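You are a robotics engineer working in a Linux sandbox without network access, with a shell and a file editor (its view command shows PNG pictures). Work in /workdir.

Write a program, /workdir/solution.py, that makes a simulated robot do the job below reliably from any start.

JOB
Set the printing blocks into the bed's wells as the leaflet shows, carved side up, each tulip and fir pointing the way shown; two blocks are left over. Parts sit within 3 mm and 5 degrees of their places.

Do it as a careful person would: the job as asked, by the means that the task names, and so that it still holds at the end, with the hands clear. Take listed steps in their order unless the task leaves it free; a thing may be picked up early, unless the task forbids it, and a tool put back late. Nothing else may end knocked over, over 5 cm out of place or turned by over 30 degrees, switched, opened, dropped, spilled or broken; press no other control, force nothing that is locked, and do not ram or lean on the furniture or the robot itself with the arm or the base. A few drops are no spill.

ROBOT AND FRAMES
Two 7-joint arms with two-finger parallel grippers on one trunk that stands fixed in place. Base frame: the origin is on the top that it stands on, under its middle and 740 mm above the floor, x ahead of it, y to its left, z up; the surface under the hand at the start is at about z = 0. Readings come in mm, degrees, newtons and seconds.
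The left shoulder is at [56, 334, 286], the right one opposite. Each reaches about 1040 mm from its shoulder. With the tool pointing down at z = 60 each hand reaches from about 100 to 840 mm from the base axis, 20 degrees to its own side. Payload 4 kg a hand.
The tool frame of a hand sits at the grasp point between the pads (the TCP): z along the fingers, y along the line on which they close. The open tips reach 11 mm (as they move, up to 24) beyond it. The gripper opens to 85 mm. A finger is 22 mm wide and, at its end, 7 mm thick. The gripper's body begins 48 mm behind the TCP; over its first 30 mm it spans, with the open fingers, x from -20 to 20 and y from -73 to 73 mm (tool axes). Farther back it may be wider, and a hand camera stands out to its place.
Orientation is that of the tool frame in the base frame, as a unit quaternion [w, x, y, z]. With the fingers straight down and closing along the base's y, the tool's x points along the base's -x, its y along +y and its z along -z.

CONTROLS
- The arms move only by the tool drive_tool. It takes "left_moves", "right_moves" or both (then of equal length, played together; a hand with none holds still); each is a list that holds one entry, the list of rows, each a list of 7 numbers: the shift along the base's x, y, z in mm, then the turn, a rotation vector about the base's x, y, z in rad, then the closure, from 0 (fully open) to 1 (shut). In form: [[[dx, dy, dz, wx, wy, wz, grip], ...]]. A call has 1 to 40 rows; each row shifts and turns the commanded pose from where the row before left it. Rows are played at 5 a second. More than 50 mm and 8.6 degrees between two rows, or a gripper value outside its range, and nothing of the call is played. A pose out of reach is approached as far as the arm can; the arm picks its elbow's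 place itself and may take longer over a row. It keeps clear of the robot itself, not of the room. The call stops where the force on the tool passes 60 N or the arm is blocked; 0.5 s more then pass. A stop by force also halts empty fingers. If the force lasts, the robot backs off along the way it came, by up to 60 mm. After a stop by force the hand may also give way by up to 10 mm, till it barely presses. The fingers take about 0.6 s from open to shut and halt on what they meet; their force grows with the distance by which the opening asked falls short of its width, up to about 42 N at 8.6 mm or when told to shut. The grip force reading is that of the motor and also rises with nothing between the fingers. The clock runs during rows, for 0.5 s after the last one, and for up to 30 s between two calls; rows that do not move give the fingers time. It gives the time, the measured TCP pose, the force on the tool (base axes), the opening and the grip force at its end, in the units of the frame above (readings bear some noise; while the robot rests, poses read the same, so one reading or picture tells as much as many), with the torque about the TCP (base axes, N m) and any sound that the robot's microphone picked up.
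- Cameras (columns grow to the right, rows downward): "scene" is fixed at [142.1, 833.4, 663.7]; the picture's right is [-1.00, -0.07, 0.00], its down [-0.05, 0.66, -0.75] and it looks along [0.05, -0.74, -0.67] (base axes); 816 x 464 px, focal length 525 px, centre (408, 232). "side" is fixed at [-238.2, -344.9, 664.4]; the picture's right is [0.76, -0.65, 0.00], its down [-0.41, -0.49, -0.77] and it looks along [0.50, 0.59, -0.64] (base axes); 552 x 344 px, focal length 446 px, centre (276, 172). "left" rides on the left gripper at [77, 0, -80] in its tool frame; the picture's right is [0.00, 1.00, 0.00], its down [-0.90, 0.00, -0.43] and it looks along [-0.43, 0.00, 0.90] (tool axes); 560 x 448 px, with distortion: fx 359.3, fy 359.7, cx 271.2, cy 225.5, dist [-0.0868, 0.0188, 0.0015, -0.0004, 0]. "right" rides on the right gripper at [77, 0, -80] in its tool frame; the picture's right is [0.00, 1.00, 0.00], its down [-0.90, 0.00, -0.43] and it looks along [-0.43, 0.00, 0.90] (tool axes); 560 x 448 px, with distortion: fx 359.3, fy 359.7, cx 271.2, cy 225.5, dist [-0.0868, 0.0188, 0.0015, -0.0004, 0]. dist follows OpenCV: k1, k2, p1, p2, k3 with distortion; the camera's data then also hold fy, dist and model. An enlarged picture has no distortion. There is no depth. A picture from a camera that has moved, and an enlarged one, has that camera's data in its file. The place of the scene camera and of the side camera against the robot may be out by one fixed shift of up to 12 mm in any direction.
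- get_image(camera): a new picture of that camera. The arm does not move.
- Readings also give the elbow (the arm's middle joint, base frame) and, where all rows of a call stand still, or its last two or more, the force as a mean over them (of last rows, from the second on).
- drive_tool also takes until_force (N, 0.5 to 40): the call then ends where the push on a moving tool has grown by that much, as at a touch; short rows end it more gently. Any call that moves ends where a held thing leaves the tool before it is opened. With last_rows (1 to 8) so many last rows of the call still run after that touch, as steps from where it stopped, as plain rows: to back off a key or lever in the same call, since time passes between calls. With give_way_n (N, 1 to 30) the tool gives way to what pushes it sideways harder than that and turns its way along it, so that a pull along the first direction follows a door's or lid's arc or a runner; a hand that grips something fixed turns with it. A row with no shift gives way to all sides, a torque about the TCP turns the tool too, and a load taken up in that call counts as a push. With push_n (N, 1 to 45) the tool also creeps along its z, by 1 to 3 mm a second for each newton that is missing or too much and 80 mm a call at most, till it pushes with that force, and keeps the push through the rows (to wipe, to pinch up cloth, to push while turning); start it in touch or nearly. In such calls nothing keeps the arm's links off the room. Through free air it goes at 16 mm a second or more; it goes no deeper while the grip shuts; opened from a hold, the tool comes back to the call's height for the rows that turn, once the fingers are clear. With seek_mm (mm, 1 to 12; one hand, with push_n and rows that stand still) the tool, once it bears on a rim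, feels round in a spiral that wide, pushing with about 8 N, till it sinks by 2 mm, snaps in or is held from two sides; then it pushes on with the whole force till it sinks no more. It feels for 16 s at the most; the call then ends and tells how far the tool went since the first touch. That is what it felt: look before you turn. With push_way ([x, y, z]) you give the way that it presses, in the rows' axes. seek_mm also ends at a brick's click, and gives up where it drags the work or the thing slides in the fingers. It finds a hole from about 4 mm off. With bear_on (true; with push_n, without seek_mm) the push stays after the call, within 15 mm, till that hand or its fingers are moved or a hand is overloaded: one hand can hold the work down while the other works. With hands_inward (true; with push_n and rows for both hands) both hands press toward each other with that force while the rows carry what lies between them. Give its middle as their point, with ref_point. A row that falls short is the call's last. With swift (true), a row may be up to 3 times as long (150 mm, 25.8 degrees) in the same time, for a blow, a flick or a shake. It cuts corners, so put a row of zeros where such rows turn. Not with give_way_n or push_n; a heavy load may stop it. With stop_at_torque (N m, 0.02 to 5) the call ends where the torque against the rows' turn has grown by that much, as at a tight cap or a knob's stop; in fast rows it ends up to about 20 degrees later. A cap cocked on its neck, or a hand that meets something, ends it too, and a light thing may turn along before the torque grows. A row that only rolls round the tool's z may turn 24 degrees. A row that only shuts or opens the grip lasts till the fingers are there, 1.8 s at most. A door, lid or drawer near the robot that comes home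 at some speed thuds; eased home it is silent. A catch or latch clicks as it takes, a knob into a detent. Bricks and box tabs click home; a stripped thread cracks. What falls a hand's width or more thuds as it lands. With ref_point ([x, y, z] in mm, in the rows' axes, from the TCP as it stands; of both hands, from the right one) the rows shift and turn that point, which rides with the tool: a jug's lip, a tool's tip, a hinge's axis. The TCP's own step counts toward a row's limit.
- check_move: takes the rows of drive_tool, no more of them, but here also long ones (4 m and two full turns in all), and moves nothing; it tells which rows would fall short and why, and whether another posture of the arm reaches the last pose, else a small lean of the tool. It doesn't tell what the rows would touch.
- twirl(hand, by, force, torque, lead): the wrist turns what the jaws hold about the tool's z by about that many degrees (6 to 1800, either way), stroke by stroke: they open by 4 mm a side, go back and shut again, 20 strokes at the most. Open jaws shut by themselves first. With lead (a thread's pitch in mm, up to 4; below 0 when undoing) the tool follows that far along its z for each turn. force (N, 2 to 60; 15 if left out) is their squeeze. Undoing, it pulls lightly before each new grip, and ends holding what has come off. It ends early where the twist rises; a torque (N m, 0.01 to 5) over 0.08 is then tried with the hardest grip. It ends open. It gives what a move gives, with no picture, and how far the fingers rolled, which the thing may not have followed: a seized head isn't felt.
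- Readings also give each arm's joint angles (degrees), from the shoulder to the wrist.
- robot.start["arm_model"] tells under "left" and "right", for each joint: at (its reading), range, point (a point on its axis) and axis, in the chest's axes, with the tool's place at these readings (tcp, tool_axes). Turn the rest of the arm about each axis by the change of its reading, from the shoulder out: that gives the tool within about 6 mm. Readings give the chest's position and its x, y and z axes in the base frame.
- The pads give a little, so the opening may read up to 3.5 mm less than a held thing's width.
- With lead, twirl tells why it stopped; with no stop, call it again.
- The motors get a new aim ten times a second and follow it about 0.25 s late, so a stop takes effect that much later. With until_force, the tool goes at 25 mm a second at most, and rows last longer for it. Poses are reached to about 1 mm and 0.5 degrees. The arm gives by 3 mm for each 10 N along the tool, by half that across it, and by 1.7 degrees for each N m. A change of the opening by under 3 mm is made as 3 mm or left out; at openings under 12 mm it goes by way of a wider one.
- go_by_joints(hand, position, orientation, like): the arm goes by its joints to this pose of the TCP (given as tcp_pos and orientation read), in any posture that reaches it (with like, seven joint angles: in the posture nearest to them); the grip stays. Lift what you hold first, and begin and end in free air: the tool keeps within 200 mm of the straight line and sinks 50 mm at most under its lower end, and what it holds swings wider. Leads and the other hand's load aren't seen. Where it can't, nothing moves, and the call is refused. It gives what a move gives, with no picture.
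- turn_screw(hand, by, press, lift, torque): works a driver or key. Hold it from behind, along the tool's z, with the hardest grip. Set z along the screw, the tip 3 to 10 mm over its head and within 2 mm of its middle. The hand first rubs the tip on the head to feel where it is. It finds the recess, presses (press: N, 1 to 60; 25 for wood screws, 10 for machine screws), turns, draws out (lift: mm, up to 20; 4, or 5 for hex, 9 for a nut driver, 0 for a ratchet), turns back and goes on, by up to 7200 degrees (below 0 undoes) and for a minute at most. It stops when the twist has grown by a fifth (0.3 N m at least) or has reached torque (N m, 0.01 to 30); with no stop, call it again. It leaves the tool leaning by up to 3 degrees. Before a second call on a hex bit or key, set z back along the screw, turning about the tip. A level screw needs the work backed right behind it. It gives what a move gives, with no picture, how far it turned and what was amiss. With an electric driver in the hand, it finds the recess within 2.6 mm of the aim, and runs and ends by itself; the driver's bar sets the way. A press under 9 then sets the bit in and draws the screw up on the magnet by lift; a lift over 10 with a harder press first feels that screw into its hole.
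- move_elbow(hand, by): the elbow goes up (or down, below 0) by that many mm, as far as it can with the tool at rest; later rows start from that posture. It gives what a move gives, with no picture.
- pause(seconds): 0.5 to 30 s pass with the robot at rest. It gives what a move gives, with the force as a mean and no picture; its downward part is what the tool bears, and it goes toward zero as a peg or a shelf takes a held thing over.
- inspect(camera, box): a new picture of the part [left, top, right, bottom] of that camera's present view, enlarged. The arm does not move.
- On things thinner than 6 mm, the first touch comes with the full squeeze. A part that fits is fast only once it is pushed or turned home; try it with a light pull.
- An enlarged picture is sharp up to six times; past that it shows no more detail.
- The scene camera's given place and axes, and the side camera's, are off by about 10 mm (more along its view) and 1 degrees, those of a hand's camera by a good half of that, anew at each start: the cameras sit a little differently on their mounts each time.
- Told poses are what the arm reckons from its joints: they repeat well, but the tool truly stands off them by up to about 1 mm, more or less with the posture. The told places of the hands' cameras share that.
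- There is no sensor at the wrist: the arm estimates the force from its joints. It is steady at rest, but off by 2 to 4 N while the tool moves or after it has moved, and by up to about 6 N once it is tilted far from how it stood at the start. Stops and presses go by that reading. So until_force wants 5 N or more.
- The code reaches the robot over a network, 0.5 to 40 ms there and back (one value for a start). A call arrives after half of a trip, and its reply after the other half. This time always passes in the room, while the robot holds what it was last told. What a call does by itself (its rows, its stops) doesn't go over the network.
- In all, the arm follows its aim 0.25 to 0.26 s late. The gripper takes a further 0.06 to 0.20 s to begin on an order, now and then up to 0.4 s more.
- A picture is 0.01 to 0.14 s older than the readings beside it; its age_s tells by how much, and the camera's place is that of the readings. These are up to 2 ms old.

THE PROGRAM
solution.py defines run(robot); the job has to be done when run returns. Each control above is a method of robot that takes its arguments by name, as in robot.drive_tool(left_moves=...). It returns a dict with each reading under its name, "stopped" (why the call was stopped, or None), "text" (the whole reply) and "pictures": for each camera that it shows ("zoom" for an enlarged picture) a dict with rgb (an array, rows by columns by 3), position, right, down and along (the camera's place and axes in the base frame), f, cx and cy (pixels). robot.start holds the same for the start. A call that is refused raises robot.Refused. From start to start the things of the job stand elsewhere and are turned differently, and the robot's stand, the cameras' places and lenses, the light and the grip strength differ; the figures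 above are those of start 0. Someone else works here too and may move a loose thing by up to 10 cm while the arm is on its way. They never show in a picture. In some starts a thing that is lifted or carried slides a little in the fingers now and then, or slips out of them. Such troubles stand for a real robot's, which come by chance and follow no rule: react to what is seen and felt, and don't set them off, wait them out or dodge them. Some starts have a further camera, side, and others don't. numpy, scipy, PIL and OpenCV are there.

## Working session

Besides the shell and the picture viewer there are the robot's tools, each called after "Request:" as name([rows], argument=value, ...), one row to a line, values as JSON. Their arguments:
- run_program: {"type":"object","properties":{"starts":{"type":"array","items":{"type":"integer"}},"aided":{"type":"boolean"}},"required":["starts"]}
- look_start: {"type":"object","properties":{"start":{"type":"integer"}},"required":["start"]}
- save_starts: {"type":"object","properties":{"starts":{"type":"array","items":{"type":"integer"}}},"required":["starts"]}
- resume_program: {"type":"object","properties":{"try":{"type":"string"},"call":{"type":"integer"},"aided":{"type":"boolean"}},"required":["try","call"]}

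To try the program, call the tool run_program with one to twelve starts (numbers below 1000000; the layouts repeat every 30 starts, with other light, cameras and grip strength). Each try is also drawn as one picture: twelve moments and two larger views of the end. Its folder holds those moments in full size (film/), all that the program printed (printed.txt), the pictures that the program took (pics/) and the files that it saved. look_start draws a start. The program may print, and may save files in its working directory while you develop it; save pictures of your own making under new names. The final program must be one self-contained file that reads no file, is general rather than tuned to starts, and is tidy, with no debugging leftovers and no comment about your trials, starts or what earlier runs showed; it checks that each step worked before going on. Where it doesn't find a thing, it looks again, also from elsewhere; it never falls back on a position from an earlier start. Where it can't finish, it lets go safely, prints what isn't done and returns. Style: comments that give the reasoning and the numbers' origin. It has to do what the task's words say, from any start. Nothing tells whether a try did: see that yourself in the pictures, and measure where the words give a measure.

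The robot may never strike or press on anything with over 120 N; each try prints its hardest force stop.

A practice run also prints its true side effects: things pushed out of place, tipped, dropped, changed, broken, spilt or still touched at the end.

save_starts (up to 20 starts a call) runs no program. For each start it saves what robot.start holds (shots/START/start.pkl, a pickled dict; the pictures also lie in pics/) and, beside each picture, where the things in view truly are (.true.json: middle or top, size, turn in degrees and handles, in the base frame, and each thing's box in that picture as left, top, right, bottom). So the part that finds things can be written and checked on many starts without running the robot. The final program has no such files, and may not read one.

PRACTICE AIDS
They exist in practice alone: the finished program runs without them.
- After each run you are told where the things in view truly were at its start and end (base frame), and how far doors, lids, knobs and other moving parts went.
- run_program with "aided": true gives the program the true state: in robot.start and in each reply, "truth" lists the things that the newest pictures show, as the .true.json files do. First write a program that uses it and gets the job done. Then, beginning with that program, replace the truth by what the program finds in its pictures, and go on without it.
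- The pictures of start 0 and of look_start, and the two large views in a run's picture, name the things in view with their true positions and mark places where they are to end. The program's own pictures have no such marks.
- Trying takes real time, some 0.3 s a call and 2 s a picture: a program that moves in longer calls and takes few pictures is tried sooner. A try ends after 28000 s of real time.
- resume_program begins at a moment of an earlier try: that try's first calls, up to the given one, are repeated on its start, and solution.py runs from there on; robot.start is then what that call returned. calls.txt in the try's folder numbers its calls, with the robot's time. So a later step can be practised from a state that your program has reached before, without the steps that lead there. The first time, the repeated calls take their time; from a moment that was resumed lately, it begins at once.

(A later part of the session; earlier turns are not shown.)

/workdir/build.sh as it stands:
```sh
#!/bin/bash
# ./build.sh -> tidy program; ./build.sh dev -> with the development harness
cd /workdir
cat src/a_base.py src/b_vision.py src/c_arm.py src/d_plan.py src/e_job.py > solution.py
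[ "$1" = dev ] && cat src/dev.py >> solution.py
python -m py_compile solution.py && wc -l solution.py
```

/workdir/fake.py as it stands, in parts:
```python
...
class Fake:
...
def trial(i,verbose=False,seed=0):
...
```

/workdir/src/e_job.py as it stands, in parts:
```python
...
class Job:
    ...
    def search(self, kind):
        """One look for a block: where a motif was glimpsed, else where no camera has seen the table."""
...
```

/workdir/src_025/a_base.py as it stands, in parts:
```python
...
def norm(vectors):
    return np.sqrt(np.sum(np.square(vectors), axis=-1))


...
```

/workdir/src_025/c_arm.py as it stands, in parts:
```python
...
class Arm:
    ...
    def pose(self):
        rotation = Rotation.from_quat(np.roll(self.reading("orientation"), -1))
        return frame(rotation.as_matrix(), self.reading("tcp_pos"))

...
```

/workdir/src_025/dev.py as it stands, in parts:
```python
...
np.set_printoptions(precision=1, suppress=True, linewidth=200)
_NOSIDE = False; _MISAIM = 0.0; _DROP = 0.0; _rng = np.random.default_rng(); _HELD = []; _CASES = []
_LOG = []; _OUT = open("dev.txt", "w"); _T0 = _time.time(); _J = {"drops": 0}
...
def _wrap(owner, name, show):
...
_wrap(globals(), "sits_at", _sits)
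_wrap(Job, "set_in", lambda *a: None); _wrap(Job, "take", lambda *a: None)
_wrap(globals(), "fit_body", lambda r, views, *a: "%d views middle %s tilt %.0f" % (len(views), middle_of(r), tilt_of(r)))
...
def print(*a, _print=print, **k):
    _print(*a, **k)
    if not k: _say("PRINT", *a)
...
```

```bash
cd /workdir && cat fake.py; grep -h "measure_held" runs/02[0-4]*/dev.txt | awk '{print}' | python -c "
import sys,re,numpy as np
R=[]
for l in sys.stdin:
    m=re.search(r'\[(.*)\] share (.*)',l)
    if m: R.append([*map(float,m.group(1).split()),float(m.group(2))])
R=np.array(R); a=np.linalg.norm(R[:,3:6],axis=1)
print(len(R), np.sort(a)[-25:])
print(R[a>2])
"
```

```text
# kinematic stand-in for the robot, with perception taken from the truth
import sys,time,pickle,numpy as np,cv2
import core
from core import *
from lay import load,things
np.set_printoptions(precision=0,suppress=True,linewidth=220)
beds=pickle.load(open('beds.pkl','rb')); beds[12]=level(392,246,0,-45)
PAT=[('tulip', 0), ('rosette', 0), ('tulip', 180), ('fir', 90), ('fir', 270), ('rosette', 0), ('rosette', 0), ('tulip', 270), ('tulip', 90), ('fir', 180), ('rosette', 0), ('fir', 0)]
class Refused(Exception): pass
class Fake:
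    Refused=Refused
    def __init__(s,i,verbose=False):
        s.start=load(i); s.verbose=verbose; s.clock=0; s.calls=0; s.checks=0
        T=things(i%30); L=[t for t in T if t['name']=='leaflet'][0]
        s.leaflet=level(*L['centre'][:2],0,L['yaw']+90)@level(-96,0); s.bed=beds[i%30]
        s.blocks=[]
        for b in T:
            if 'block' in b['name'] and not any(norm(o.pose[:2,3]-b['centre'][:2])<20 for o in s.blocks): s.blocks.append(Block(b['name'].split()[0],level(*b['centre'][:2],0,b['yaw']+90),0))
        s.room=Room(); s.room.bed=s.bed; s.room.leaflet=s.leaflet; s.room.margin=0
        s.r={k:v for k,v in s.start.items() if k!='pictures'}
        s.arm={n:Arm(s,n,s.r,s.room) for n in('left','right')}; s.arm['left'].other=s.arm['right']; s.arm['right'].other=s.arm['left']
        s.q={n:np.array(s.r[n+'_joint angles'],float) for n in s.arm}; s.held={n:None for n in s.arm}
        s.worst={'room':999,'arms':999,'swivel':0}; s.notes=[]
        for n in s.arm: s.update(n)
    def update(s,n):
        T,pts,_=s.arm[n].kinematics(s.q[n])
        s.r[n+'_tcp_pos']=T[:3,3].tolist(); s.r[n+'_orientation']=np.roll(Rotation.from_matrix(T[:3,:3]).as_quat(),1).tolist()
        s.r[n+'_joint angles']=s.q[n].tolist(); s.r[n+'_elbow']=pts[3].tolist()
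        if s.held[n]: s.held[n][0].pose=T@s.held[n][1]
    def ik(s,n,q,pose,its=3):
        for _ in range(its):
            T,p,a=s.arm[n].kinematics(q); J=np.vstack([np.cross(a,T[:3,3]-p).T/1000,a.T])
            e=np.r_[(pose[:3,3]-T[:3,3])/1000,cv2.Rodrigues(pose[:3,:3]@T[:3,:3].T)[0][:,0]]
            q=q+np.degrees(J.T@np.linalg.solve(J@J.T+1e-5*np.eye(6),e))
        return q
    def fault(s,n,q,pose):
        a=s.arm[n]; T,p,_=a.kinematics(q); R=a.model['range']
        if norm(T[:3,3]-pose[:3,3])>2: return 'reach'
        if (q<R[:,0]).any() or (q>R[:,1]).any(): return 'joint %s'%q
        B=a.balls(T[None],[p[3]])
        if (from_rods(B,MAST+a.other.column)-RADII).min()<-SQUEEZE/2-3: return 'trunk'
        if (from_rods(B[:,:len(HAND)],a.column)-HAND[:,3]).min()<-SQUEEZE/2-3: return 'own'
        if from_balls(B,a.other.present_balls())[0]<0: return 'other arm'
    def play(s,n,rows,commit):
        a=s.arm[n]; pose=a.pose; q=s.q[n]
        assert 1<=len(rows)<=40
        for k,row in enumerate(rows):
            if commit and (norm(np.array(row[:3]))>50 or norm(np.array(row[3:6]))>np.radians(8.6)): raise Refused('row too long')
            steps=max(1,int(norm(np.array(row[:3]))/30),int(norm(np.array(row[3:6]))/0.1))
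            for _ in range(steps):
                pose=frame(Rotation.from_rotvec(np.array(row[3:6])/steps).as_matrix()@pose[:3,:3],pose[:3,3]+np.array(row[:3])/steps)
                q=s.ik(n,q,pose); f=s.fault(n,q,pose)
                if f: return 'row %d %s'%(k,f)
                if commit: s.q[n]=q; s.update(n); s.watch(n)
    def watch(s,n):
        a=s.arm[n]; B=a.present_balls(); g,ab=s.room.gaps(B)
        s.worst['room']=min(s.worst['room'],g.min()); s.worst['arms']=min(s.worst['arms'],from_balls(B,a.other.present_balls())[0]); s.worst['swivel']=max(s.worst['swivel'],a.swivel())
    def say(s,*a):
        if s.verbose: print('%5.0f'%s.clock,*a)
    def reply(s,stopped=None): s.calls+=1; return dict(s.r,stopped=stopped,text='',clock=s.clock)
    def check_move(s,**k):
        (key,(rows,)),=k.items(); f=s.play(key.split('_')[0],rows,False); s.checks+=1
        if f: s.say('  CHECK',key,f)
        return {'text':'fall short' if f else 'ok'}
    def drive_tool(s,**k):
        key=[x for x in k if x.endswith('_moves')][0]; n=key.split('_')[0]; rows=k[key][0]; a=s.arm[n]
        if 'until_force' in k and s.held[n]: rows=rows+[[0,0,3,0,0,0,1]]
        f=s.play(n,rows,True); s.clock+=0.2*len(rows)+0.6
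        if f: s.notes.append('blocked '+f)
        g=rows[-1][6]
        if g<1 and s.held[n]: P=s.held[n][0].pose; s.held[n][0].pose=level(*P[:2,3],12*over_bed(s.bed,P[:3,3]),yaw_of(P))
        if g<1: s.held[n]=None; s.r[n+'_gripper_width']=85*(1-g)
        elif not s.held[n]:
            b=min(s.blocks,key=lambda b:norm(carry(b.pose,(0,0,12))-carry(a.pose,(0,0,16))))
            ok=norm(carry(b.pose,(0,0,12))-carry(a.pose,(0,0,16)))<20
            s.held[n]=(b,inverse(a.pose)@b.pose) if ok else None; s.r[n+'_gripper_width']=38 if ok else 0
        if len(rows)>4: s.say('  drive',n,len(rows),a.states_of(a.pose[None])[0],'q',s.q[n],'sw %.0f'%a.swivel(),f or '')
        return s.reply(f)
    def move_elbow(s,hand,by):
        a=s.arm[hand]; pose=a.pose; z0=s.r[hand+'_elbow'][2]; s.clock+=2
        for _ in range(200):
            if a.swivel()<12 or s.r[hand+'_elbow'][2]-z0>by: break
            T,p,ax=a.kinematics(s.q[hand]); J=np.vstack([np.cross(ax,T[:3,3]-p).T/1000,ax.T]); nv=np.linalg.svd(J)[2][-1]
            q=max((s.ik(hand,s.q[hand]+d*nv,pose,2) for d in(-2,2)),key=lambda q:a.kinematics(q)[1][3,2])
            if s.fault(hand,q,pose): break
            s.q[hand]=q; s.update(hand); s.watch(hand)
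        s.say('  elbow',hand,s.q[hand],'sw %.0f'%a.swivel()); return s.reply()
    def go_by_joints(s,hand,position,orientation,like):
        q=s.ik(hand,np.array(like),s.arm[hand].pose,30); s.clock+=abs(q-s.q[hand]).max()/20; s.q[hand]=q; s.update(hand); s.notes.append('joints'); s.say('  joints',hand,q); return s.reply()
    def get_image(s,camera):
        p=dict(s.start['pictures'][camera])
        if camera in s.arm:
            c=s.arm[camera].pose@s.arm[camera].eye; p.update(position=c[:3,3],right=c[:3,0],down=c[:3,1],along=c[:3,2])
        return {'pictures':{camera:p,'zoom':p}}
    def inspect(s,camera,box): return s.get_image(camera)
def stub(F,rng):
    off=level(*rng.normal(size=2)*10,0,rng.normal()*1.5); loff=level(*rng.normal(size=2)*15,0,rng.normal()*2)
    core.find_bed=lambda *a:F.bed@off
    core.brass_ahead=lambda v,b:-angle_between(b,F.bed)
    core.find_wells=lambda v,b:F.bed
    core.fit_bed=lambda v,b,*a:(F.bed,np.eye(4),999)
    core.find_leaflet=lambda v,b:Placement(1,F.leaflet@(loff if len(v)<6 else np.eye(4)))
    core.read_panel=lambda *a:PAT
    def visible(job,view,p):
        px=view.pixels(p); a=job.arms[0]; eye=view.pose[:3,3]
        fixed=eye[2]>640
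        ok=view.shows(p,15)&a.in_sight(eye,p)
        return ok if fixed else ok&((px[...,1]<0.7*view.size[1])|(abs(px[...,0]-271)<60))
    def motifs_in(job,view):
        for b in F.blocks:
            p=carry(b.pose,(0,0,26))
            if visible(job,view,p) and not any(norm(job.seat(w)[:3,3]-b.pose[:3,3])<8 for w in job.filled): yield b.kind,b,p
    Job.motifs_in=motifs_in
    Job.identify=lambda job,view,kind,b:(1.0,level(*b.pose[:2,3],0 if b.pose[2,3]<6 else 12,yaw_of(b.pose)))
    def sample(view,image,points):
        ok=view.shows(points)
        if image=='table':
            ok=ok&~over_bed(F.bed,points)&(carry(inverse(F.bed),points)[...,0]>-420)
            for b in F.blocks: ok=ok&(norm(points[...,:2]-b.pose[:2,3])>24)
        else: ok=ok&over_bed(F.bed,points)
        return ok*1.0
    View.sample=sample; View.masks={'table':'table','brown':'brown'}
    Job.measure_held=lambda job,arm,view,kind,hold:hold
    Job.seen_seated=lambda job,arm,view,wells:{well for well in wells if any(norm(job.seat(well)[:3,3]-b.pose[:3,3])<5 for b in F.blocks)}; Job.bed_in=lambda job,arm,view,*a:arm.bed
def trial(i,verbose=False,seed=0):
    F=Fake(i,verbose); stub(F,np.random.default_rng(i+100*seed)); t=time.time(); said=[]
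    core.print=lambda m:(said.append(m),F.say(m))
    tr=Arm.travel; fails=[0]
    def travel(a,goal,*x,**k):
        F.say('travel',a.name,a.states_of(a.pose[None])[0],'->',a.states_of(goal[None])[0],k.get('yielding',''))
        try: return tr(a,goal,*x,**k)
        except Trouble as e: fails[0]+=1; F.say('  TROUBLE',e); raise
    Arm.travel=travel
    try: run(F)
    finally: Arm.travel=tr
    print(i,'OK ' if said[-1].startswith('All') else 'BAD','sim %.0f cpu %.0f calls %d checks %d noway %d'%(F.clock,time.time()-t,F.calls,F.checks,fails[0]),{k:round(v) for k,v in F.worst.items()},F.notes[:4],[m[:60] for m in said[:-1][:2]],len(said)-1,flush=True)
    return F
if __name__=='__main__':
    v='-v' in sys.argv; ids=[int(a) for a in sys.argv[1:] if a!='-v']
    for i in ids or range(30): trial(i,v)
255 [ 0.2236068   0.2236068   0.2236068   0.2236068   0.24494897  0.24494897
  0.24494897  0.24494897  0.24494897  0.24494897  0.24494897  0.24494897
  0.3         0.33166248  0.36055513  0.60827625  0.6164414   0.81240384
  1.30384048  1.60623784  2.02237484  2.61533937  9.4005319  10.70046728
 12.4016128 ]
[[  3.5    0.7    1.6   -0.    -2.     0.3    0.84]
 [  3.7    0.4   -1.    -0.    -9.4   -0.1    0.87]
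 [  2.9   -0.1    0.9   -0.   -10.7   -0.1    0.77]
 [  3.5    0.1   -0.5    0.   -12.4   -0.2    0.78]
 [ -0.2    1.4   -3.3   -2.6   -0.2   -0.2    1.  ]]
```

```bash
cd /workdir && sed -i "s/^    Job.measure_held=lambda job,arm,view,kind,hold:hold/&\n    Job.push_home=lambda job,arm,goal:arm.follow([raised(goal,30),goal])/" fake.py && python - <<'EOF'
p='/workdir/src/dev.py'
s=open(p).read()
s=s.replace('_wrap(Job, "set_in", lambda *a: None);','_wrap(Job, "push_home", lambda r, job, arm, goal: "%s at %s" % (r, arm.pose[:3, 3] - goal[:3, 3])); _wrap(Job, "set_in", lambda *a: None);')
open(p,'w').write(s)
EOF
./fa.sh
```

```text
1955 solution.py


                                          ~~~~~~~~~~^^^^^^^
                               ~~~~~^^^^^
                   ~~~~~~~~~~^^^^^^
            ~~~~~~~~~^^^^^^^^^^^^^^^^^^^^^^^^^^^^^^^^^^^^^^^^^^^
         ~~~^^^
    aim, strength = strongest_vote(views, self.votes(views), place)
    for i in ids or range(30): trial(i,v)
    hold = self.take(plan)
    job.work()
    raise Astray("the fingers missed it")
    return [votes_for(view, carry(self.room.bed, table), solids) for view in views]
    self.carry_out(plan)
    self.fill(well)
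    self.locate(*self.mishaps[-1])
    try: run(F)
    wood = np.max([view.masks[name] for name in ("timber", *HALF_OUTLINE)], axis=0)
    ~~~~~~~~^^
    ~~~~~~~~~^^^^^^
    ~~~~~~~~~~~^^^^^^^^^^^^^^^^^^^
    ~~~~~~~~~~~~~~^^^^^^
  File "/workdir/core.py", line 1599, in votes
  File "/workdir/core.py", line 1623, in locate
  File "/workdir/core.py", line 1768, in take
  File "/workdir/core.py", line 1859, in carry_out
  File "/workdir/core.py", line 1874, in carry_out
  File "/workdir/core.py", line 1897, in fill
  File "/workdir/core.py", line 1920, in work
  File "/workdir/core.py", line 1949, in run
  File "/workdir/core.py", line 675, in votes_for
  File "/workdir/fake.py", line 135, in trial
  File "/workdir/fake.py", line 141, in <module>
0 OK  sim 220 cpu 14 calls 124 checks 41 noway 0 {'room': 15, 'arms': 89, 'swivel': 39} [] [] 0
During handling of the above exception, another exception occurred:
KeyError: 'timber'
Traceback (most recent call last):
Traceback (most recent call last):
core.Astray: the fingers missed it
1 OK  sim 211 cpu 15 calls 114 checks 41 noway 0 {'room': 50, 'arms': 34, 'swivel': 41} [] [] 0
2 OK  sim 220 cpu 12 calls 113 checks 38 noway 0 {'room': 16, 'arms': 23, 'swivel': 44} [] [] 0
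3 OK  sim 213 cpu 11 calls 114 checks 41 noway 0 {'room': 6, 'arms': 59, 'swivel': 47} [] [] 0
4 OK  sim 240 cpu 12 calls 118 checks 40 noway 0 {'room': 5, 'arms': 43, 'swivel': 61} [] [] 0
5 OK  sim 223 cpu 11 calls 114 checks 39 noway 1 {'room': -1, 'arms': 25, 'swivel': 33} [] ['Trying another way, as the right arm found no way.'] 1
6 OK  sim 254 cpu 17 calls 131 checks 45 noway 3 {'room': 3, 'arms': 71, 'swivel': 58} [] [] 0
8 OK  sim 221 cpu 12 calls 116 checks 41 noway 0 {'room': 56, 'arms': 40, 'swivel': 45} [] [] 0
10 OK  sim 255 cpu 13 calls 123 checks 45 noway 0 {'room': 21, 'arms': 31, 'swivel': 54} [] [] 0
12 OK  sim 192 cpu 10 calls 111 checks 37 noway 0 {'room': 17, 'arms': 44, 'swivel': 42} [] [] 0
14 OK  sim 268 cpu 14 calls 129 checks 44 noway 0 {'room': 14, 'arms': 54, 'swivel': 48} [] [] 0
16 OK  sim 235 cpu 16 calls 123 checks 41 noway 0 {'room': 21, 'arms': 23, 'swivel': 50} [] [] 0
18 OK  sim 205 cpu 10 calls 115 checks 39 noway 0 {'room': 13, 'arms': 34, 'swivel': 47} [] [] 0
20 OK  sim 222 cpu 15 calls 122 checks 41 noway 0 {'room': 5, 'arms': 32, 'swivel': 37} [] [] 0
22 OK  sim 225 cpu 13 calls 121 checks 41 noway 0 {'room': 0, 'arms': 35, 'swivel': 41} [] [] 0
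24 OK  sim 224 cpu 14 calls 117 checks 43 noway 1 {'room': 2, 'arms': 50, 'swivel': 43} [] [] 0
26 OK  sim 201 cpu 12 calls 111 checks 37 noway 0 {'room': 14, 'arms': 41, 'swivel': 40} [] [] 0
28 OK  sim 234 cpu 16 calls 115 checks 41 noway 0 {'room': 15, 'arms': 28, 'swivel': 40} [] [] 0
```

```bash
cd /workdir && timeout 300 python fake.py 7 -v 2>&1 | grep -v "^  File\|^    \+[a-z~^]" | tail -40 | cut -c1-200
```

```text
  131   drive right 10 [159. 359. 370. -88. -28.   0.] q [163.   7.   4.  94.  28.  79. -93.] sw 1 
  133   drive left 6 [-97. 471. 109.  10.   2.   0.] q [108.  35.  18.  98. -14.  50.   2.] sw 9 
  133   TROUBLE the left arm found no way
  133 Trying another way, as the left arm found no way.
  133 travel right [159. 359. 370. -88. -28.   0.] -> [132. 263. 104.  54.  12.   0.] 
  133 travel left [-97. 471. 109.  10.   2.   0.] -> [-39. 360. 321. -31.  30.   0.] True
  137   drive left 15 [-39. 360. 321. -31.  30.   0.] q [ 71.  10.  38. 103.  12.  93.  36.] sw 7 
  141   drive right 19 [132. 263. 104.  54.  12.   0.] q [134.  17.   2. 137.  16.  34.  40.] sw 0 
  145 travel right [130. 255.  91.  56.  12.  -0.] -> [ 39. 307.  91.  97.  12.   0.] 
  148   drive right 13 [ 39. 307.  91.  97.  12.  -0.] q [ 58.  24.  25. 131.   5.  25.  97.] sw 9 
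  151 travel right [ 41. 305. 116.  95.  12.   0.] -> [-40. 595. 258. 100. -25.   0.] 
  155   drive right 16 [-40. 595. 258. 100. -25.   0.] q [-26.  45.  32.  58. -45.  92. 114.] sw 22 
  155 travel right [-40. 595. 258. 100. -25.   0.] -> [-19. 597. 103. 111.   0.   0.] 
  157   drive right 8 [-19. 597. 103. 111.   0.  -0.] q [ -3.  52.  33.  70. -28.  66. 130.] sw 25 
  161 travel right [-19. 597.  89. 111.  -0.  -0.] -> [ 23. 270.  89. -67.  -0.  -0.] 
  166   drive right 20 [ 23. 270.  89. -67.  -0.   0.] q [ 76.  37.  77. 138. -54.  47.  -3.] sw 40 
  169 travel right [ 23. 270. 115. -67.   0.   0.] -> [  6. 473. 103. -54.   0.   0.] 
  171   elbow right [ 56.  17.  42. 135. -20.  34. -43.] sw 12
  173   drive right 8 [  6. 473. 103. -54.  -0.   0.] q [ 30.  39.  37.  99. -29.  52. -28.] sw 22 
  177 travel right [  6. 473.  89. -54.   0.   0.] -> [ 20. 370.  89. -64.   0.   0.] 
  179   drive right 6 [ 20. 370.  89. -64.   0.   0.] q [ 46.  31.  37. 120. -29.  39. -34.] sw 18 
  182 travel left [-39. 360. 321. -31.  30.   0.] -> [-86. 528. 103.  99.   0.   0.] 
  182 travel right [ 20. 370. 115. -64.   0.   0.] -> [-135.  483.  143.  -18.   20.    0.] True
  188   drive right 25 [-135.  483.  143.  -18.   20.    0.] q [-100.   46.   60.   96.  -37.   84.   18.] sw 40 
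  191   drive left 12 [-74. 484. 161.  64.   8.   0.] q [ 97.  35.  38.  93. -30.  66. -40.] sw 22 
  193   elbow left [ 88.  33.  23.  93. -21.  63. -48.] sw 12
  195   drive left 6 [-86. 528. 103.  99.   0.  -0.] q [103.  43.  30.  87. -24.  56. -80.] sw 19 
  198 travel left [-86. 528.  89.  99.   0.  -0.] -> [-62. 652.  89. 108.   0.   0.] 
  201   drive left 9 [-62. 652.  89. 108.   0.   0.] q [ 75.  61.  36.  53. -32.  74. -92.] sw 29 
  204 travel left [-62. 652. 115. 108.   0.  -0.] -> [-90. 458. 103. 149.   0.   0.] 
  207   drive left 10 [-90. 458. 103. 149.   0.   0.] q [ 117.   39.   42.  102.  -32.   52. -120.] sw 25 
  211 Looking for the fir block, as the fingers missed it.
  212 travel left [-90. 458. 145. 149.   0.   0.] -> [-89. 445. 225. 149.   0.   0.] 
Traceback (most recent call last):
core.Astray: the fingers missed it

During handling of the above exception, another exception occurred:

Traceback (most recent call last):
KeyError: 'timber'
```

```bash
cd /workdir && cat > t42.py <<'EOF'
import fake, core, numpy as np
from core import *
f=fake.Fake.drive_tool
def g(s,**k):
    r=f(s,**k)
    if r['stopped']: print('STOPPED', r['stopped'], {a:b for a,b in k.items() if 'moves' not in a})
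    return r
fake.Fake.drive_tool=g
try: fake.trial(7)
except KeyError: pass
EOF
timeout 300 python t42.py
```

```text
STOPPED row 3 trunk {'until_force': 12}
```

```bash
cd /workdir && sed -i "s/^    Job.measure_held=lambda job,arm,view,kind,hold:hold/&\n    Job.locate=lambda job,kind,place:(lambda v:job.notice(job.active,v))(job.look_at(place,320,0))/" fake.py && (timeout 570 python fake.py 7 9 11 13 15 17 > f1.txt 2>&1 & timeout 570 python fake.py 19 21 23 25 27 29 > f2.txt 2>&1; wait; cat f1.txt f2.txt | sort -n | cut -c1-260); ./build.sh dev && sed -i 's/_MISAIM = 0.0/_MISAIM = 0.5/' solution.py
```

```text
7 OK  sim 232 cpu 19 calls 127 checks 47 noway 2 {'room': 17, 'arms': 25, 'swivel': 40} ['blocked row 3 trunk'] ['Trying another way, as the left arm found no way.', 'Trying another way, as the left arm found no way.'] 3
9 OK  sim 216 cpu 14 calls 116 checks 39 noway 0 {'room': 6, 'arms': 48, 'swivel': 41} [] [] 0
11 OK  sim 209 cpu 13 calls 114 checks 40 noway 0 {'room': 16, 'arms': 80, 'swivel': 45} [] [] 0
13 OK  sim 224 cpu 14 calls 114 checks 39 noway 0 {'room': 28, 'arms': 50, 'swivel': 39} [] [] 0
15 OK  sim 204 cpu 10 calls 112 checks 37 noway 0 {'room': 16, 'arms': 26, 'swivel': 47} [] [] 0
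17 OK  sim 258 cpu 13 calls 128 checks 45 noway 0 {'room': 2, 'arms': 30, 'swivel': 35} [] [] 0
19 OK  sim 246 cpu 18 calls 134 checks 44 noway 0 {'room': 20, 'arms': 36, 'swivel': 41} [] [] 0
21 OK  sim 225 cpu 15 calls 115 checks 42 noway 0 {'room': 22, 'arms': 49, 'swivel': 42} [] [] 0
23 OK  sim 258 cpu 19 calls 135 checks 46 noway 0 {'room': 14, 'arms': 50, 'swivel': 57} [] [] 0
25 OK  sim 243 cpu 11 calls 118 checks 40 noway 0 {'room': 2, 'arms': 29, 'swivel': 54} ['joints'] [] 0
27 OK  sim 238 cpu 12 calls 117 checks 41 noway 1 {'room': 28, 'arms': 41, 'swivel': 54} [] [] 0
29 OK  sim 194 cpu 9 calls 113 checks 39 noway 1 {'room': 14, 'arms': 32, 'swivel': 49} [] [] 0
2074 solution.py
```

Request:
run_program(starts=[125,199,246])

```text
start 125: the program ran to its end; ended at 398 s after 255 calls; force stops 0; side effects: none; picture: runs/026_start125/film.png
truly, at the start (base frame, mm): tulip block middle [295.0, -262.0, 13.0], turned -106.0 degrees; rosette block middle [390.0, -130.0, 13.0], turned -6.0 degrees; tulip block middle [390.0, 225.0, 13.0], turned -71.0 degrees; fir block middle [136.0, -173.0, 13.0], turned -84.0 degrees; fir block middle [421.0, -207.0, 13.0], turned 77.0 degrees; rosette block middle [312.0, -130.0, 13.0], turned -8.0 degrees; rosette block middle [153.0, 246.0, 13.0], turned 48.0 degrees; tulip block middle [359.0, -211.0, 13.0], turned 91.0 degrees; tulip block middle [171.0, 402.0, 13.0], turned -82.0 degrees; fir block middle [204.0, -163.0, 13.0], turned 4.0 degrees; rosette block middle [367.0, 352.0, 13.0], turned 45.0 degrees; fir block middle [147.0, 172.0, 13.0], turned 111.0 degrees; leaflet middle [575.0, 118.0, 133.0], turned -89.0 degrees; lozenge block middle [297.0, 230.0, 13.0], turned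 95.0 degrees; sample ledger middle [660.0, -508.0, 30.0], turned -94.0 degrees; lozenge block middle [297.0, 302.0, 13.0], turned 91.0 degrees
truly, at the end (base frame, mm): tulip block middle [319.0, 22.0, 25.0], turned 180.0 degrees; rosette block middle [235.0, 78.0, 25.0], turned 0.0 degrees; tulip block middle [375.0, 134.0, 25.0], turned -90.0 degrees; fir block middle [235.0, -34.0, 25.0], turned -90.0 degrees; fir block middle [291.0, 78.0, 25.0], turned -180.0 degrees; rosette block middle [319.0, 134.0, 25.0], turned 0.0 degrees; rosette block middle [291.0, -34.0, 25.0], turned 90.0 degrees; tulip block middle [263.0, 134.0, 25.0], turned 90.0 degrees; tulip block middle [263.0, 22.0, 25.0], turned 0.0 degrees; fir block middle [347.0, -34.0, 25.0], turned 90.0 degrees; rosette block middle [375.0, 22.0, 25.0], turned 0.0 degrees; fir block middle [347.0, 78.0, 25.0], turned 0.0 degrees; lozenge block middle [297.0, 230.0, 13.0], turned 95.0 degrees; lozenge block middle [297.0, 302.0, 13.0], turned 91.0 degrees; leaflet middle [575.0, 118.0, 133.0], turned -89.0 degrees
Trying another way, as the right arm found no way.
Trying another way, as the right arm found no way.
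Trying another way, as the right arm found no way.
All twelve blocks sit in their wells.
sim 398 s, real 699 s, calls 255, pics 49

start 199: the program ran to its end; ended at 346 s after 252 calls; force stops 0; side effects: none; picture: runs/026_start199/film.png
truly, at the start (base frame, mm): tulip block middle [558.0, -621.0, 13.0], turned 119.0 degrees; rosette block middle [631.0, -279.0, 13.0], turned 34.0 degrees; tulip block middle [380.0, -18.0, 13.0], turned 37.0 degrees; fir block middle [556.0, -519.0, 13.0], turned 157.0 degrees; fir block middle [702.0, -373.0, 13.0], turned 123.0 degrees; rosette block middle [509.0, -388.0, 13.0], turned 30.0 degrees; rosette block middle [201.0, -381.0, 13.0], turned 65.0 degrees; tulip block middle [473.0, -480.0, 13.0], turned -81.0 degrees; tulip block middle [91.0, -49.0, 13.0], turned -129.0 degrees; fir block middle [324.0, -421.0, 13.0], turned 9.0 degrees; rosette block middle [190.0, 7.0, 13.0], turned -14.0 degrees; fir block middle [72.0, -223.0, 13.0], turned 104.0 degrees; lozenge block middle [259.0, -122.0, 13.0], turned 140.0 degrees; leaflet middle [634.0, -66.0, 133.0], turned -46.0 degrees; lozenge block middle [209.0, -71.0, 13.0], turned 136.0 degrees
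truly, at the end (base frame, mm): tulip block middle [422.0, -254.0, 25.0], turned -134.0 degrees; rosette block middle [462.0, -214.0, 25.0], turned 45.0 degrees; tulip block middle [303.0, -214.0, 25.0], turned 135.0 degrees; fir block middle [363.0, -234.0, 25.0], turned -135.0 degrees; fir block middle [481.0, -273.0, 25.0], turned 135.0 degrees; rosette block middle [323.0, -273.0, 25.0], turned 45.0 degrees; rosette block middle [442.0, -314.0, 25.0], turned 135.0 degrees; tulip block middle [383.0, -135.0, 25.0], turned -45.0 degrees; tulip block middle [382.0, -294.0, 25.0], turned 44.0 degrees; fir block middle [403.0, -194.0, 25.0], turned 45.0 degrees; rosette block middle [343.0, -175.0, 25.0], turned -44.0 degrees; fir block middle [402.0, -353.0, 25.0], turned -45.0 degrees; lozenge block middle [259.0, -122.0, 13.0], turned 140.0 degrees; lozenge block middle [209.0, -71.0, 13.0], turned 136.0 degrees; leaflet middle [634.0, -66.0, 133.0], turned -46.0 degrees
Looking for the rosette block, as the fingers missed it.
All twelve blocks sit in their wells.
sim 346 s, real 617 s, calls 252, pics 52

start 246: the program ran to its end; ended at 386 s after 274 calls; force stops 0; side effects: none; picture: runs/026_start246/film.png
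truly, at the start (base frame, mm): tulip block middle [199.0, -157.0, 13.0], turned -174.0 degrees; rosette block middle [409.0, -32.0, 13.0], turned -2.0 degrees; tulip block middle [372.0, 377.0, 13.0], turned -41.0 degrees; fir block middle [143.0, -58.0, 13.0], turned -99.0 degrees; fir block middle [375.0, -143.0, 13.0], turned -89.0 degrees; rosette block middle [309.0, -30.0, 13.0], turned -64.0 degrees; rosette block middle [120.0, 253.0, 13.0], turned 104.0 degrees; tulip block middle [301.0, -141.0, 13.0], turned 77.0 degrees; tulip block middle [13.0, 432.0, 13.0], turned -28.0 degrees; fir block middle [150.0, 61.0, 13.0], turned 8.0 degrees; rosette block middle [278.0, 474.0, 13.0], turned -36.0 degrees; fir block middle [224.0, 368.0, 13.0], turned -63.0 degrees; leaflet middle [601.0, 250.0, 133.0], turned -95.0 degrees; lozenge block middle [297.0, 402.0, 13.0], turned 91.0 degrees; lozenge block middle [297.0, 330.0, 13.0], turned 95.0 degrees; linen cop middle [700.0, 670.0, 75.0], turned 40.0 degrees
truly, at the end (base frame, mm): tulip block middle [375.0, 234.0, 25.0], turned -90.0 degrees; rosette block middle [235.0, 178.0, 25.0], turned 0.0 degrees; tulip block middle [319.0, 122.0, 25.0], turned 180.0 degrees; fir block middle [291.0, 178.0, 25.0], turned 180.0 degrees; fir block middle [347.0, 66.0, 25.0], turned 90.0 degrees; rosette block middle [319.0, 234.0, 25.0], turned -90.0 degrees; rosette block middle [291.0, 66.0, 25.0], turned 90.0 degrees; tulip block middle [263.0, 234.0, 25.0], turned 90.0 degrees; tulip block middle [263.0, 122.0, 25.0], turned 0.0 degrees; fir block middle [347.0, 178.0, 25.0], turned 0.0 degrees; rosette block middle [375.0, 122.0, 25.0], turned -89.0 degrees; fir block middle [235.0, 66.0, 25.0], turned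 -90.0 degrees; lozenge block middle [297.0, 330.0, 13.0], turned 95.0 degrees; lozenge block middle [297.0, 402.0, 13.0], turned 91.0 degrees; leaflet middle [601.0, 250.0, 133.0], turned -95.0 degrees
Looking for the fir block, as it slipped out of the fingers.
Trying another way, as the block does not sit squarely in the fingers.
All twelve blocks sit in their wells.
sim 386 s, real 681 s, calls 274, pics 56
```

```bash
cd /workdir && for s in 125 199 246; do echo "== $s"; grep -h "MISAIM\|push_home\|seek_mm\|PRINT\|TROUBLE" runs/026_start$s/dev.txt | sed 's/ q \[.*F / F /' | cut -c1-150; done
```

```text
== 125
  56.8 push_home True at [-0.1  0.4  0.5]
  72.2 INJECTED MISAIM 2.0
  93.0   #59 drive right 3 {'push_n': 8, 'seek_mm': 3} [319.1 133.2  44.8] F [0 8 6] w 38.0  [0.5, -0.5, -0.6]
  94.2 push_home True at [ 0.8  1.4 -0.7]
 109.5 INJECTED MISAIM 2.0
 116.9   #75 drive right 3 {'push_n': 8, 'seek_mm': 3} [262.8 134.   44.3] F [0 0 1] w 38.0 STOP row 3 (right hand): it sank and bears again, or is he
 118.0 push_home True at [-1.8  0.5 -0.3]
 135.2 INJECTED MISAIM 1.9
 144.1   #93 drive right 3 {'push_n': 8, 'seek_mm': 3} [347.2  77.6  45.8] F [ 0 -1  2] w 38.0 STOP row 3 (right hand): it sank and bears again, or is
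 145.3 push_home True at [-1.6 -1.3  0.8]
 166.2 push_home True at [-0.1  0.3  0.9]
 185.4 push_home True at [ 0.2 -0.3  0.6]
 188.2 travel TROUBLE the right arm found no way
 188.2 take TROUBLE the right arm found no way
 188.2 PRINT Trying another way, as the right arm found no way.
 205.7 push_home True at [0.6 0.8 0.3]
 226.9 push_home True at [0.3 0.3 0.6]
 230.1 travel TROUBLE the right arm found no way
 230.1 take TROUBLE the right arm found no way
 230.1 PRINT Trying another way, as the right arm found no way.
 246.2 travel TROUBLE the right arm found no way
 246.2 take TROUBLE the right arm found no way
 246.2 PRINT Trying another way, as the right arm found no way.
 290.1 push_home True at [-0.2  0.2  0.9]
 307.1 INJECTED MISAIM 1.3
 311.6 push_home True at [ 0.8 -0.4  1.3]
 348.2 push_home True at [0.1 0.2 1.1]
 390.0   #247 drive left 3 {'push_n': 8, 'seek_mm': 3} [234.5 -34.8  44.8] F [1 1 1] w 38.0 STOP row 3 (left hand): it sank and bears again, or is hel
 391.1 push_home True at [ 0.1 -0.2  0.1]
 398.1 PRINT All twelve blocks sit in their wells.
 398.1 PRINT sim 398 s, real 699 s, calls 255, pics 49
== 199
  57.5 push_home True at [ 0.5 -0.3 -0.4]
  72.1 INJECTED MISAIM 1.6
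  78.8   #58 drive right 3 {'push_n': 8, 'seek_mm': 3} [ 342.2 -175.1   45.8] F [-1 -2  1] w 38.0 STOP row 3 (right hand): it sank and bears again, or
  79.9 push_home True at [ 1.2 -1.3 -0.2]
  98.7 push_home True at [ 0.3 -0.3 -0.9]
 112.9 INJECTED MISAIM 1.7
 117.2 push_home True at [-0.7 -0.4  0.7]
 136.8 push_home True at [-0.4  0.1  0.9]
 149.4 PRINT Looking for the rosette block, as the fingers missed it.
 171.2 push_home True at [ 0.8 -0.3 -0.1]
 190.0 push_home True at [0.8 0.1 0.6]
 210.5 push_home True at [ 0.2 -0.4 -0.7]
 244.6   #180 drive left 3 {'push_n': 8, 'seek_mm': 3} [ 380.2 -292.1   47.7] F [0 0 2] w 38.0 STOP row 3 (left hand): it sank and bears again, or is 
 245.7 push_home True at [ 0.9 -0.7 -0.9]
 272.4 push_home True at [ 0.3 -0.2 -0.9]
 299.2 push_home True at [ 0.5 -0.1 -0.1]
 341.1 push_home True at [ 0.  -0.3  0.4]
 345.9 PRINT All twelve blocks sit in their wells.
 345.9 PRINT sim 346 s, real 617 s, calls 252, pics 52
== 246
  50.4 INJECTED MISAIM 1.5
  57.3   #42 drive left 3 {'push_n': 8, 'seek_mm': 3} [375.  233.7  45.4] F [0 0 0] w 38.0 STOP row 3 (left hand): it sank and bears again, or is held
  58.4 push_home True at [-1.4  0.2  1. ]
  73.1 INJECTED MISAIM 2.3
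  80.3   #58 drive left 3 {'push_n': 8, 'seek_mm': 3} [318.7 233.9  45.3] F [-1  0 -1] w 38.0 STOP row 3 (left hand): it sank and bears again, or is h
  81.4 push_home True at [0.1 2.2 0.1]
 100.4 push_home True at [ 0.7 -0.4  0.5]
 114.2 PRINT Looking for the fir block, as it slipped out of the fingers.
 131.8 measure_held TROUBLE the block does not sit squarely in the fingers
 131.8 set_in TROUBLE the block does not sit squarely in the fingers
 131.8 PRINT Trying another way, as the block does not sit squarely in the fingers.
 154.3 push_home True at [ 0.1 -0.3  1. ]
 169.3 INJECTED MISAIM 2.1
 175.4   #135 drive left 3 {'push_n': 8, 'seek_mm': 3} [289.8 178.6  45. ] F [-1  0  0] w 38.0 STOP row 3 (left hand): it sank and bears again, or is 
 176.5 push_home True at [ 1.3 -0.5  1.4]
 194.8 push_home True at [0.1 0.  0.4]
 214.5 push_home True at [-0.1  0.4  0.6]
 235.7 push_home True at [ 0.2 -0.1  0.6]
 290.7 INJECTED MISAIM 1.5
 294.9 push_home True at [0.9 0.2 0.2]
 318.3   #231 drive left 3 {'push_n': 8, 'seek_mm': 3} [347.7  65.4  45.1] F [-2  0  0] w 38.0 STOP row 3 (left hand): it sank and bears again, or is 
 319.4 push_home True at [ 0.3 -0.3  0.4]
 351.0 INJECTED MISAIM 1.2
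 357.3   #251 drive right 3 {'push_n': 8, 'seek_mm': 3} [291.5  61.2  47.2] F [1 2 2] w 38.0 STOP row 3 (right hand): it sank and bears again, or is h
 358.4 push_home True at [-0.9 -0.8  0.1]
 373.8 INJECTED MISAIM 2.4
 379.3   #267 drive right 3 {'push_n': 8, 'seek_mm': 3} [235.2  61.6  49.2] F [0 4 0] w 38.0 STOP row 3 (right hand): it sank and bears again, or is h
 380.4 push_home True at [-1.2  1.2  0.4]
 386.0 PRINT All twelve blocks sit in their wells.
 386.0 PRINT sim 386 s, real 681 s, calls 274, pics 56
```

```bash
cd /workdir && awk '$1>=103 && $1<=150' runs/026_start246/dev.txt | sed 's/ q \[.*\] F / F /' | cut -c1-210
```

```text
 103.2   #76 drive left 4  [262.4 215.9 112.6] F [-2  0 -1] w 46.0  
 103.2   #77 pic18 left
 103.2 fit_bed count 174 moved (-0.3 0.1 0.3 y-0.0 t0.0)
 103.2 sits_at sits_in 2 True share 1.00 across 0.47 along 0.2 ang 34
 103.2 identify rosette share 0.65 (278.8 474.7 -0.0 y53.2 t0.0)
 103.2 identify lozenge share 0.84 (295.8 331.1 0.0 y10.0 t0.0)
 103.2 notice f(224.6 368.4 -0.0 y26.8 t0.0) r(119.6 253.6 -0.0 y14.0 t0.0) r(278.8 474.7 -0.0 y53.2 t0.0) l(295.8 331.1 0.0 y10.0 t0.0) l(297.5 403.8 0.0 y0.0 t0.0) | known 10 hints [('f', 509, 90), ('t', 18, 
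 103.2 plan_for well 3 fir cost 10 left from (149.9 60.4 0.0 y97.6 t0.0) to (347.0 177.4 12.0 y89.9 t0.0) st [-72. 284.  33. -11.  -0.   0.] open 56
 106.0   #79 drive left 7  [150.3  61.  102.8] F [ 0  0 -1] w 55.9  
 106.0   #80 pic19 left
 106.0 notice f(149.7 61.0 0.0 y97.5 t0.0) | known 10 hints [('f', 509, 90), ('t', 18, 437)]
 109.5   #81 drive left 4 {'until_force': 12} [149.6  61.1  33.4] F [-1  0  0] w 55.9  
 110.9   #82 drive left 1  [149.6  61.1  33.6] F [-1  1  0] w 38.0  
 112.2   #83 drive left 4  [149.7  61.1  89.5] F [-1  0 -1] w 38.0  
 114.2   #85 drive left 8  [345.2 174.5  89.4] F [-1  0 -1] w 0.0 STOP row 8 (left hand): the held thing left the tool; the commanded pose i 
 114.2 PRINT Looking for the fir block, as it slipped out of the fingers.
 115.3   #86 drive left 3  [345.  174.5 119.8] F [-1 -1 -1] w 0.0  
 115.3 LOCATE fir [345.2 174.5   0. ]
 116.9   #88 drive left 5  [339.6 158.1 224.5] F [-1  1  0] w 85.1  
 116.9   #89 pic20 left
 116.9 look_at [345.2 174.5   0. ] d320
 116.9 notice t(371.9 376.3 -0.0 y49.9 t0.0) f(273.2 121.3 12.0 y84.2 t0.0) r(278.2 473.2 -0.0 y54.4 t0.0) l(296.6 330.5 0.0 y5.0 t0.0) l(296.8 403.0 0.0 y90.0 t0.0) | known 10 hints [('f', 509, 90), ('t', 18, 
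 116.9 strongest_vote 1 views [505.2  69.5  26. ] 0.00
 121.1   #91 drive left 16  [408.3 173.8 216.3] F [0 1 0] w 85.1  
 121.1   #92 pic21 left
 121.1 look_at [345.2 174.5   0. ] d320
 121.1 notice t(372.1 376.2 -0.0 y49.8 t0.0) f(274.5 120.0 20.0 y82.7 t0.0) f(224.5 368.1 -0.0 y27.1 t0.0) l(296.3 402.9 0.0 y0.0 t0.0) l(296.1 330.3 0.0 y5.0 t0.0) | known 10 hints [('f', 509, 90), ('t', 18, 4
 121.1 strongest_vote 2 views [505.2  69.5  26. ] 0.00
 121.1 LOCATED ['f(274.5 120.0 20.0 y82.7 t0.0)'] TRUTH []
 121.1 plan_for well 3 fir cost 7 left from (274.5 120.0 20.0 y82.7 t0.0) to (347.0 177.4 12.0 y89.9 t0.0) st [-44. 300.  53.  37.  -0.   0.] open 56
 123.5   #94 drive left 6  [274.2 120.6 123.7] F [0 0 0] w 55.9  
 123.5   #95 pic22 left
 123.5 notice f(274.7 120.2 20.0 y83.7 t0.0) f(142.7 -58.6 -0.0 y-8.2 t0.0) | known 10 hints [('f', 509, 90), ('t', 18, 437)]
 127.2   #96 drive left 4 {'until_force': 12} [274.8 119.8  52.8] F [0 0 0] w 55.9  
 128.8   #97 drive left 1  [274.8 120.4  52.6] F [ 0  0 -1] w 38.0  
 130.2   #98 drive left 3  [274.9 119.4  89. ] F [-1  1 -1] w 38.0  
 131.8   #100 drive left 5  [346.9 178.   88.1] F [-1 -1  0] w 38.0  
 131.8   #101 pic23 left
 131.8 measure_held TROUBLE the block does not sit squarely in the fingers
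 131.8 set_in TROUBLE the block does not sit squarely in the fingers
 131.8 PRINT Trying another way, as the block does not sit squarely in the fingers.
 133.9   #103 drive left 7  [450.4 330.   88.6] F [-1 -1 -1] w 38.0  
 135.0   #104 drive left 3  [450.4 329.9  67.8] F [ 0  0 -1] w 38.0  
 137.3   #105 drive left 3 {'until_force': 8} [449.3 329.5  34.8] F [-1 -1  0] w 38.0 STOP row 3 (left hand): the force on the tool changed by as much as was as 
 138.4   #106 drive left 1  [449.4 329.5  34.7] F [ 0 -1 -1] w 55.9  
 139.7   #107 drive left 4  [449.5 330.1 104.6] F [-1  0  0] w 55.9  
 139.7   #108 pic24 left
 139.7 identify lozenge share 0.77 (294.3 398.9 0.0 y0.0 t0.0)
 139.7 notice f(449.3 329.0 0.0 y89.6 t0.0) l(294.3 398.9 0.0 y0.0 t0.0) l(294.9 329.6 0.0 y5.0 t0.0) | known 10 hints [('f', 509, 90), ('t', 18, 437)]
 139.7 plan_for well 3 fir cost 5 left from (449.3 329.0 0.0 y89.6 t0.0) to (347.0 177.4 12.0 y89.9 t0.0) st [ -0. 389.  33.  -0.  -0.  -0.] open 56
 141.5   #110 drive left 3  [449.8 328.5 103.4] F [-1  0 -1] w 55.9  
 141.5   #111 pic25 left
 141.5 notice f(449.4 329.0 0.0 y89.5 t0.0) l(295.0 329.6 0.0 y5.0 t0.0) | known 10 hints [('f', 509, 90), ('t', 18, 437)]
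 145.0   #112 drive left 4 {'until_force': 12} [448.9 329.   33.1] F [0 1 0] w 55.9  
 146.9   #113 drive left 1  [448.9 329.1  33. ] F [-1  0  1] w 38.0  
 148.2   #114 drive left 4  [448.8 329.7  89.6] F [0 0 0] w 38.0  
```

```bash
cd /workdir && awk '($1>=186 && $1<=195)||($1>=228 && $1<=285)' runs/026_start125/dev.txt | grep -v "sits_at\|fit_bed" | cut -c1-230
```

```text
 186.8   #125 drive right 1  [235.1  77.5  45.9] q [ 54  41 -18 106  20  37  94] F [-2 -1  0] w 46.0  
 188.2   #126 drive right 4  [234.6  77.  113.9] q [ 52  34 -22 103  17  47  97] F [ 1  0 -2] w 46.0  
 188.2   #127 pic27 right
 188.2 notice l(296.8 230.3 0.0 y5.0 t0.0) | known 8 hints []
 188.2 plan_for well 6 rosette cost 14 right from (152.6 246.7 0.0 y-42.0 t0.0) to (375.5 22.0 12.0 y-90.0 t0.0) st [ 81. 584.  33. 147.  -0.  -0.] open 56
 188.2 travel TROUBLE the right arm found no way
 188.2 take TROUBLE the right arm found no way
 188.2 PRINT Trying another way, as the right arm found no way.
 188.2 plan_for well 6 rosette cost 20 right from (367.2 352.2 -0.0 y45.4 t0.0) to (375.5 22.0 12.0 y0.0 t0.0) st [ 68. 685.  35. 158.  12.   0.] open 56
 192.2   #129 drive right 9  [354.4 340.2 102.6] q [ 60  64 -28  42  33  68 145] F [ 0  0 -1] w 56.0  
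 192.2   #130 pic28 right
 192.2 notice r(367.6 352.1 0.0 y45.4 t0.0) l(296.5 301.9 0.0 y90.0 t0.0) | known 8 hints []
 228.7   #155 drive right 1  [323.2  22.3  47.8] q [ 59  44  19  99 -27  52 -25] F [ 0 -1  0] w 46.0  
 230.1   #156 drive right 4  [337.9  22.2 114.3] q [ 59  38  21  94 -24  62 -28] F [-1 -1  1] w 46.0  
 230.1   #157 pic33 right
 230.1 identify fir share 0.43 (137.3 -175.3 0.1 y20.6 t0.0)
 230.1 notice f(204.9 -162.9 -0.0 y94.3 t0.0) | known 6 hints []
 230.1 plan_for well 8 tulip cost 31 right from (172.3 401.5 -0.0 y8.6 t0.0) to (263.5 21.9 12.0 y90.0 t0.0) st [ 79. 660.  35.  19. -15.  -0.] open 56
 230.1   #158 CHECK (row 15: the arm would meet the robot's body; short by 7.0 mm and 1.0 degrees; no clear posture reaches the last pose from here; it does with the tool turned by [9.0, 12.0, 3.0] degrees about the base
 230.1   #159 CHECK (row 15: the arm would meet the robot's body; short by 7.0 mm and 1.0 degrees; no clear posture reaches the last pose from here; it does with the tool turned by [9.0, 12.0, 3.0] degrees about the base
 230.1   #160 CHECK (row 15: the arm would meet the robot's body; short by 25.0 mm and 7.0 degrees; no clear posture reaches the last pose from here; it does with the tool turned by [9.0, 12.0, 3.0] degrees about the bas
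 230.1   #161 CHECK (row 18: the arm would meet the robot's body; short by 13.0 mm and 1.0 degrees; no clear posture reaches the last pose from here; it does with the tool turned by [9.0, 12.0, 3.0] degrees about the bas
 230.1 travel TROUBLE the right arm found no way
 230.1 take TROUBLE the right arm found no way
 230.1 PRINT Trying another way, as the right arm found no way.
 230.1 plan_for well 8 tulip cost 61 right from (172.3 401.5 -0.0 y8.6 t0.0) to (263.5 21.9 12.0 y90.0 t0.0) st [  80.  676.   35. -161.   12.    0.] open 56
 239.4   #163 drive left 32  [422.6 295.1 185.7] q [  8  16   4 113  -4  51  55] F [-2  0 -2] w 85.2  
 246.2   #164 drive left 31  [-214.9  939.9  229.6] q [-107   62   51   23  -47  104  -44] F [-1 -1  0] w 85.2  
 246.2   #165 CHECK (row 12: the arm would meet the robot's body; short by 7.0 mm and 2.0 degrees; no clear posture reaches the last pose from here; it does with the tool turned by [9.0, 12.0, 2.0] degrees about the base
 246.2   #166 CHECK (row 17: the arm would meet the robot's body; short by 4.0 mm and 1.0 degrees; no clear posture reaches the last pose from here; it does with the tool turned by [9.0, 12.0, 2.0] degrees about the base
 246.2   #167 CHECK (row 13: the arm would meet the robot's body; short by 11.0 mm and 2.0 degrees; no clear posture reaches the last pose from here; it does with the tool turned by [9.0, 12.0, 2.0] degrees about the bas
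 246.2 travel TROUBLE the right arm found no way
 246.2 take TROUBLE the right arm found no way
 246.2 PRINT Trying another way, as the right arm found no way.
 246.2 plan_for well 8 tulip cost 77 left from (172.3 401.5 -0.0 y8.6 t0.0) to (299.7 390.4 0.8 y30.0 t2.5) st [ 71. 259.  31.  28.  33.  -0.] open 56
 250.0   #168 move_ left 0  [-214.6  940.1  230.7] q [-110   61   32   23  -30  101  -48] F [0 0 1] w 85.2  
 254.2   #170 drive left 18  [165.4 446.2  89.6] q [-69  29   6 135 -20  48  -5] F [-1  1  1] w 56.4  
 254.2   #171 pic34 left
 254.2 notice t(170.8 404.1 -0.0 y8.1 t0.0) | known 6 hints []
 257.7   #172 drive left 4 {'until_force': 12} [169.9 414.1  31.1] q [-71  40   1 141 -29  31   2] F [0 0 1] w 56.4  
 259.2   #173 drive left 1  [169.9 413.9  31.2] q [-70  40   1 141 -29  31   2] F [1 0 2] w 38.0  
 260.5   #174 drive left 4  [169.3 414.2  87. ] q [-68  28   5 140 -23  44  -4] F [0 0 0] w 38.0  
 262.2   #176 drive left 5  [295.3 396.9  88. ] q [-56  27  -5 141 -50  35 -22] F [-1  2 -1] w 38.0  
 263.3   #177 drive left 3  [296.2 398.2  67.5] q [-56  31  -6 141 -53  31 -18] F [0 1 1] w 38.0  
 265.6   #178 drive left 3 {'until_force': 8} [295.8 397.7  32. ] q [-62  40 -13 142 -65  22  -4] F [-1  1  1] w 38.0 STOP row 3 (left hand): the force on the tool changed by as much as was as 
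 266.6   #179 drive left 1  [295.8 397.6  31.9] q [-62  40 -13 142 -65  22  -4] F [-2  0  0] w 56.0  
 267.9   #180 drive left 4  [277.8 428.4  93.1] q [-59  26   0 138 -43  40 -21] F [-1 -1  1] w 56.0  
 267.9   #181 pic35 left
 267.9 identify lozenge share 0.80 (297.9 302.7 0.0 y0.0 t0.0)
 267.9 notice t(300.9 390.2 -0.0 y29.7 t0.0) | known 6 hints []
 267.9 plan_for well 8 tulip cost 21 left from (300.9 390.2 -0.0 y29.7 t0.0) to (263.5 20.8 12.0 y89.9 t0.0) st [ 14. 248.  33.  16.  -0.  -0.] open 56
 271.9   #183 drive left 15  [301.  390.2 102.9] q [-20  15  -7 138   4  28 -20] F [-1  1  0] w 56.0  
 271.9   #184 pic36 left
 271.9 notice t(302.8 388.5 0.0 y29.8 t0.0) l(297.4 227.6 0.0 y0.0 t0.0) | known 6 hints []
 275.5   #185 drive left 4 {'until_force': 12} [302.4 388.9  33.7] q [-16  29  -2 143   8   8 -24] F [2 1 1] w 56.0  
 276.6   #186 drive left 1  [302.5 388.4  33.5] q [-16  29  -2 143   8   8 -24] F [0 0 1] w 38.0  
 278.0   #187 drive left 4  [302.8 388.   89.9] q [-19  17  -6 139   5  23 -21] F [ 0 -2 -1] w 38.0  
 282.6   #189 drive right 18  [ 291.5 -520.4  183.4] q [-46   7  15 130 -30  46 106] F [ 0  0 -1] w 56.0  
```

```bash
cd /workdir
./build.sh && cp solution.py solution_026.py && cp -r src src_026 && ./build.sh dev && sed -i 's/_DROP = 0.0/_DROP = 0.3/' solution.py && grep -n "_DROP = " solution.py | cut -c1-80
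```

```text
1955 solution.py
2074 solution.py
1961:_NOSIDE = False; _MISAIM = 0.0; _DROP = 0.3; _rng = np.random.default_rng()
```

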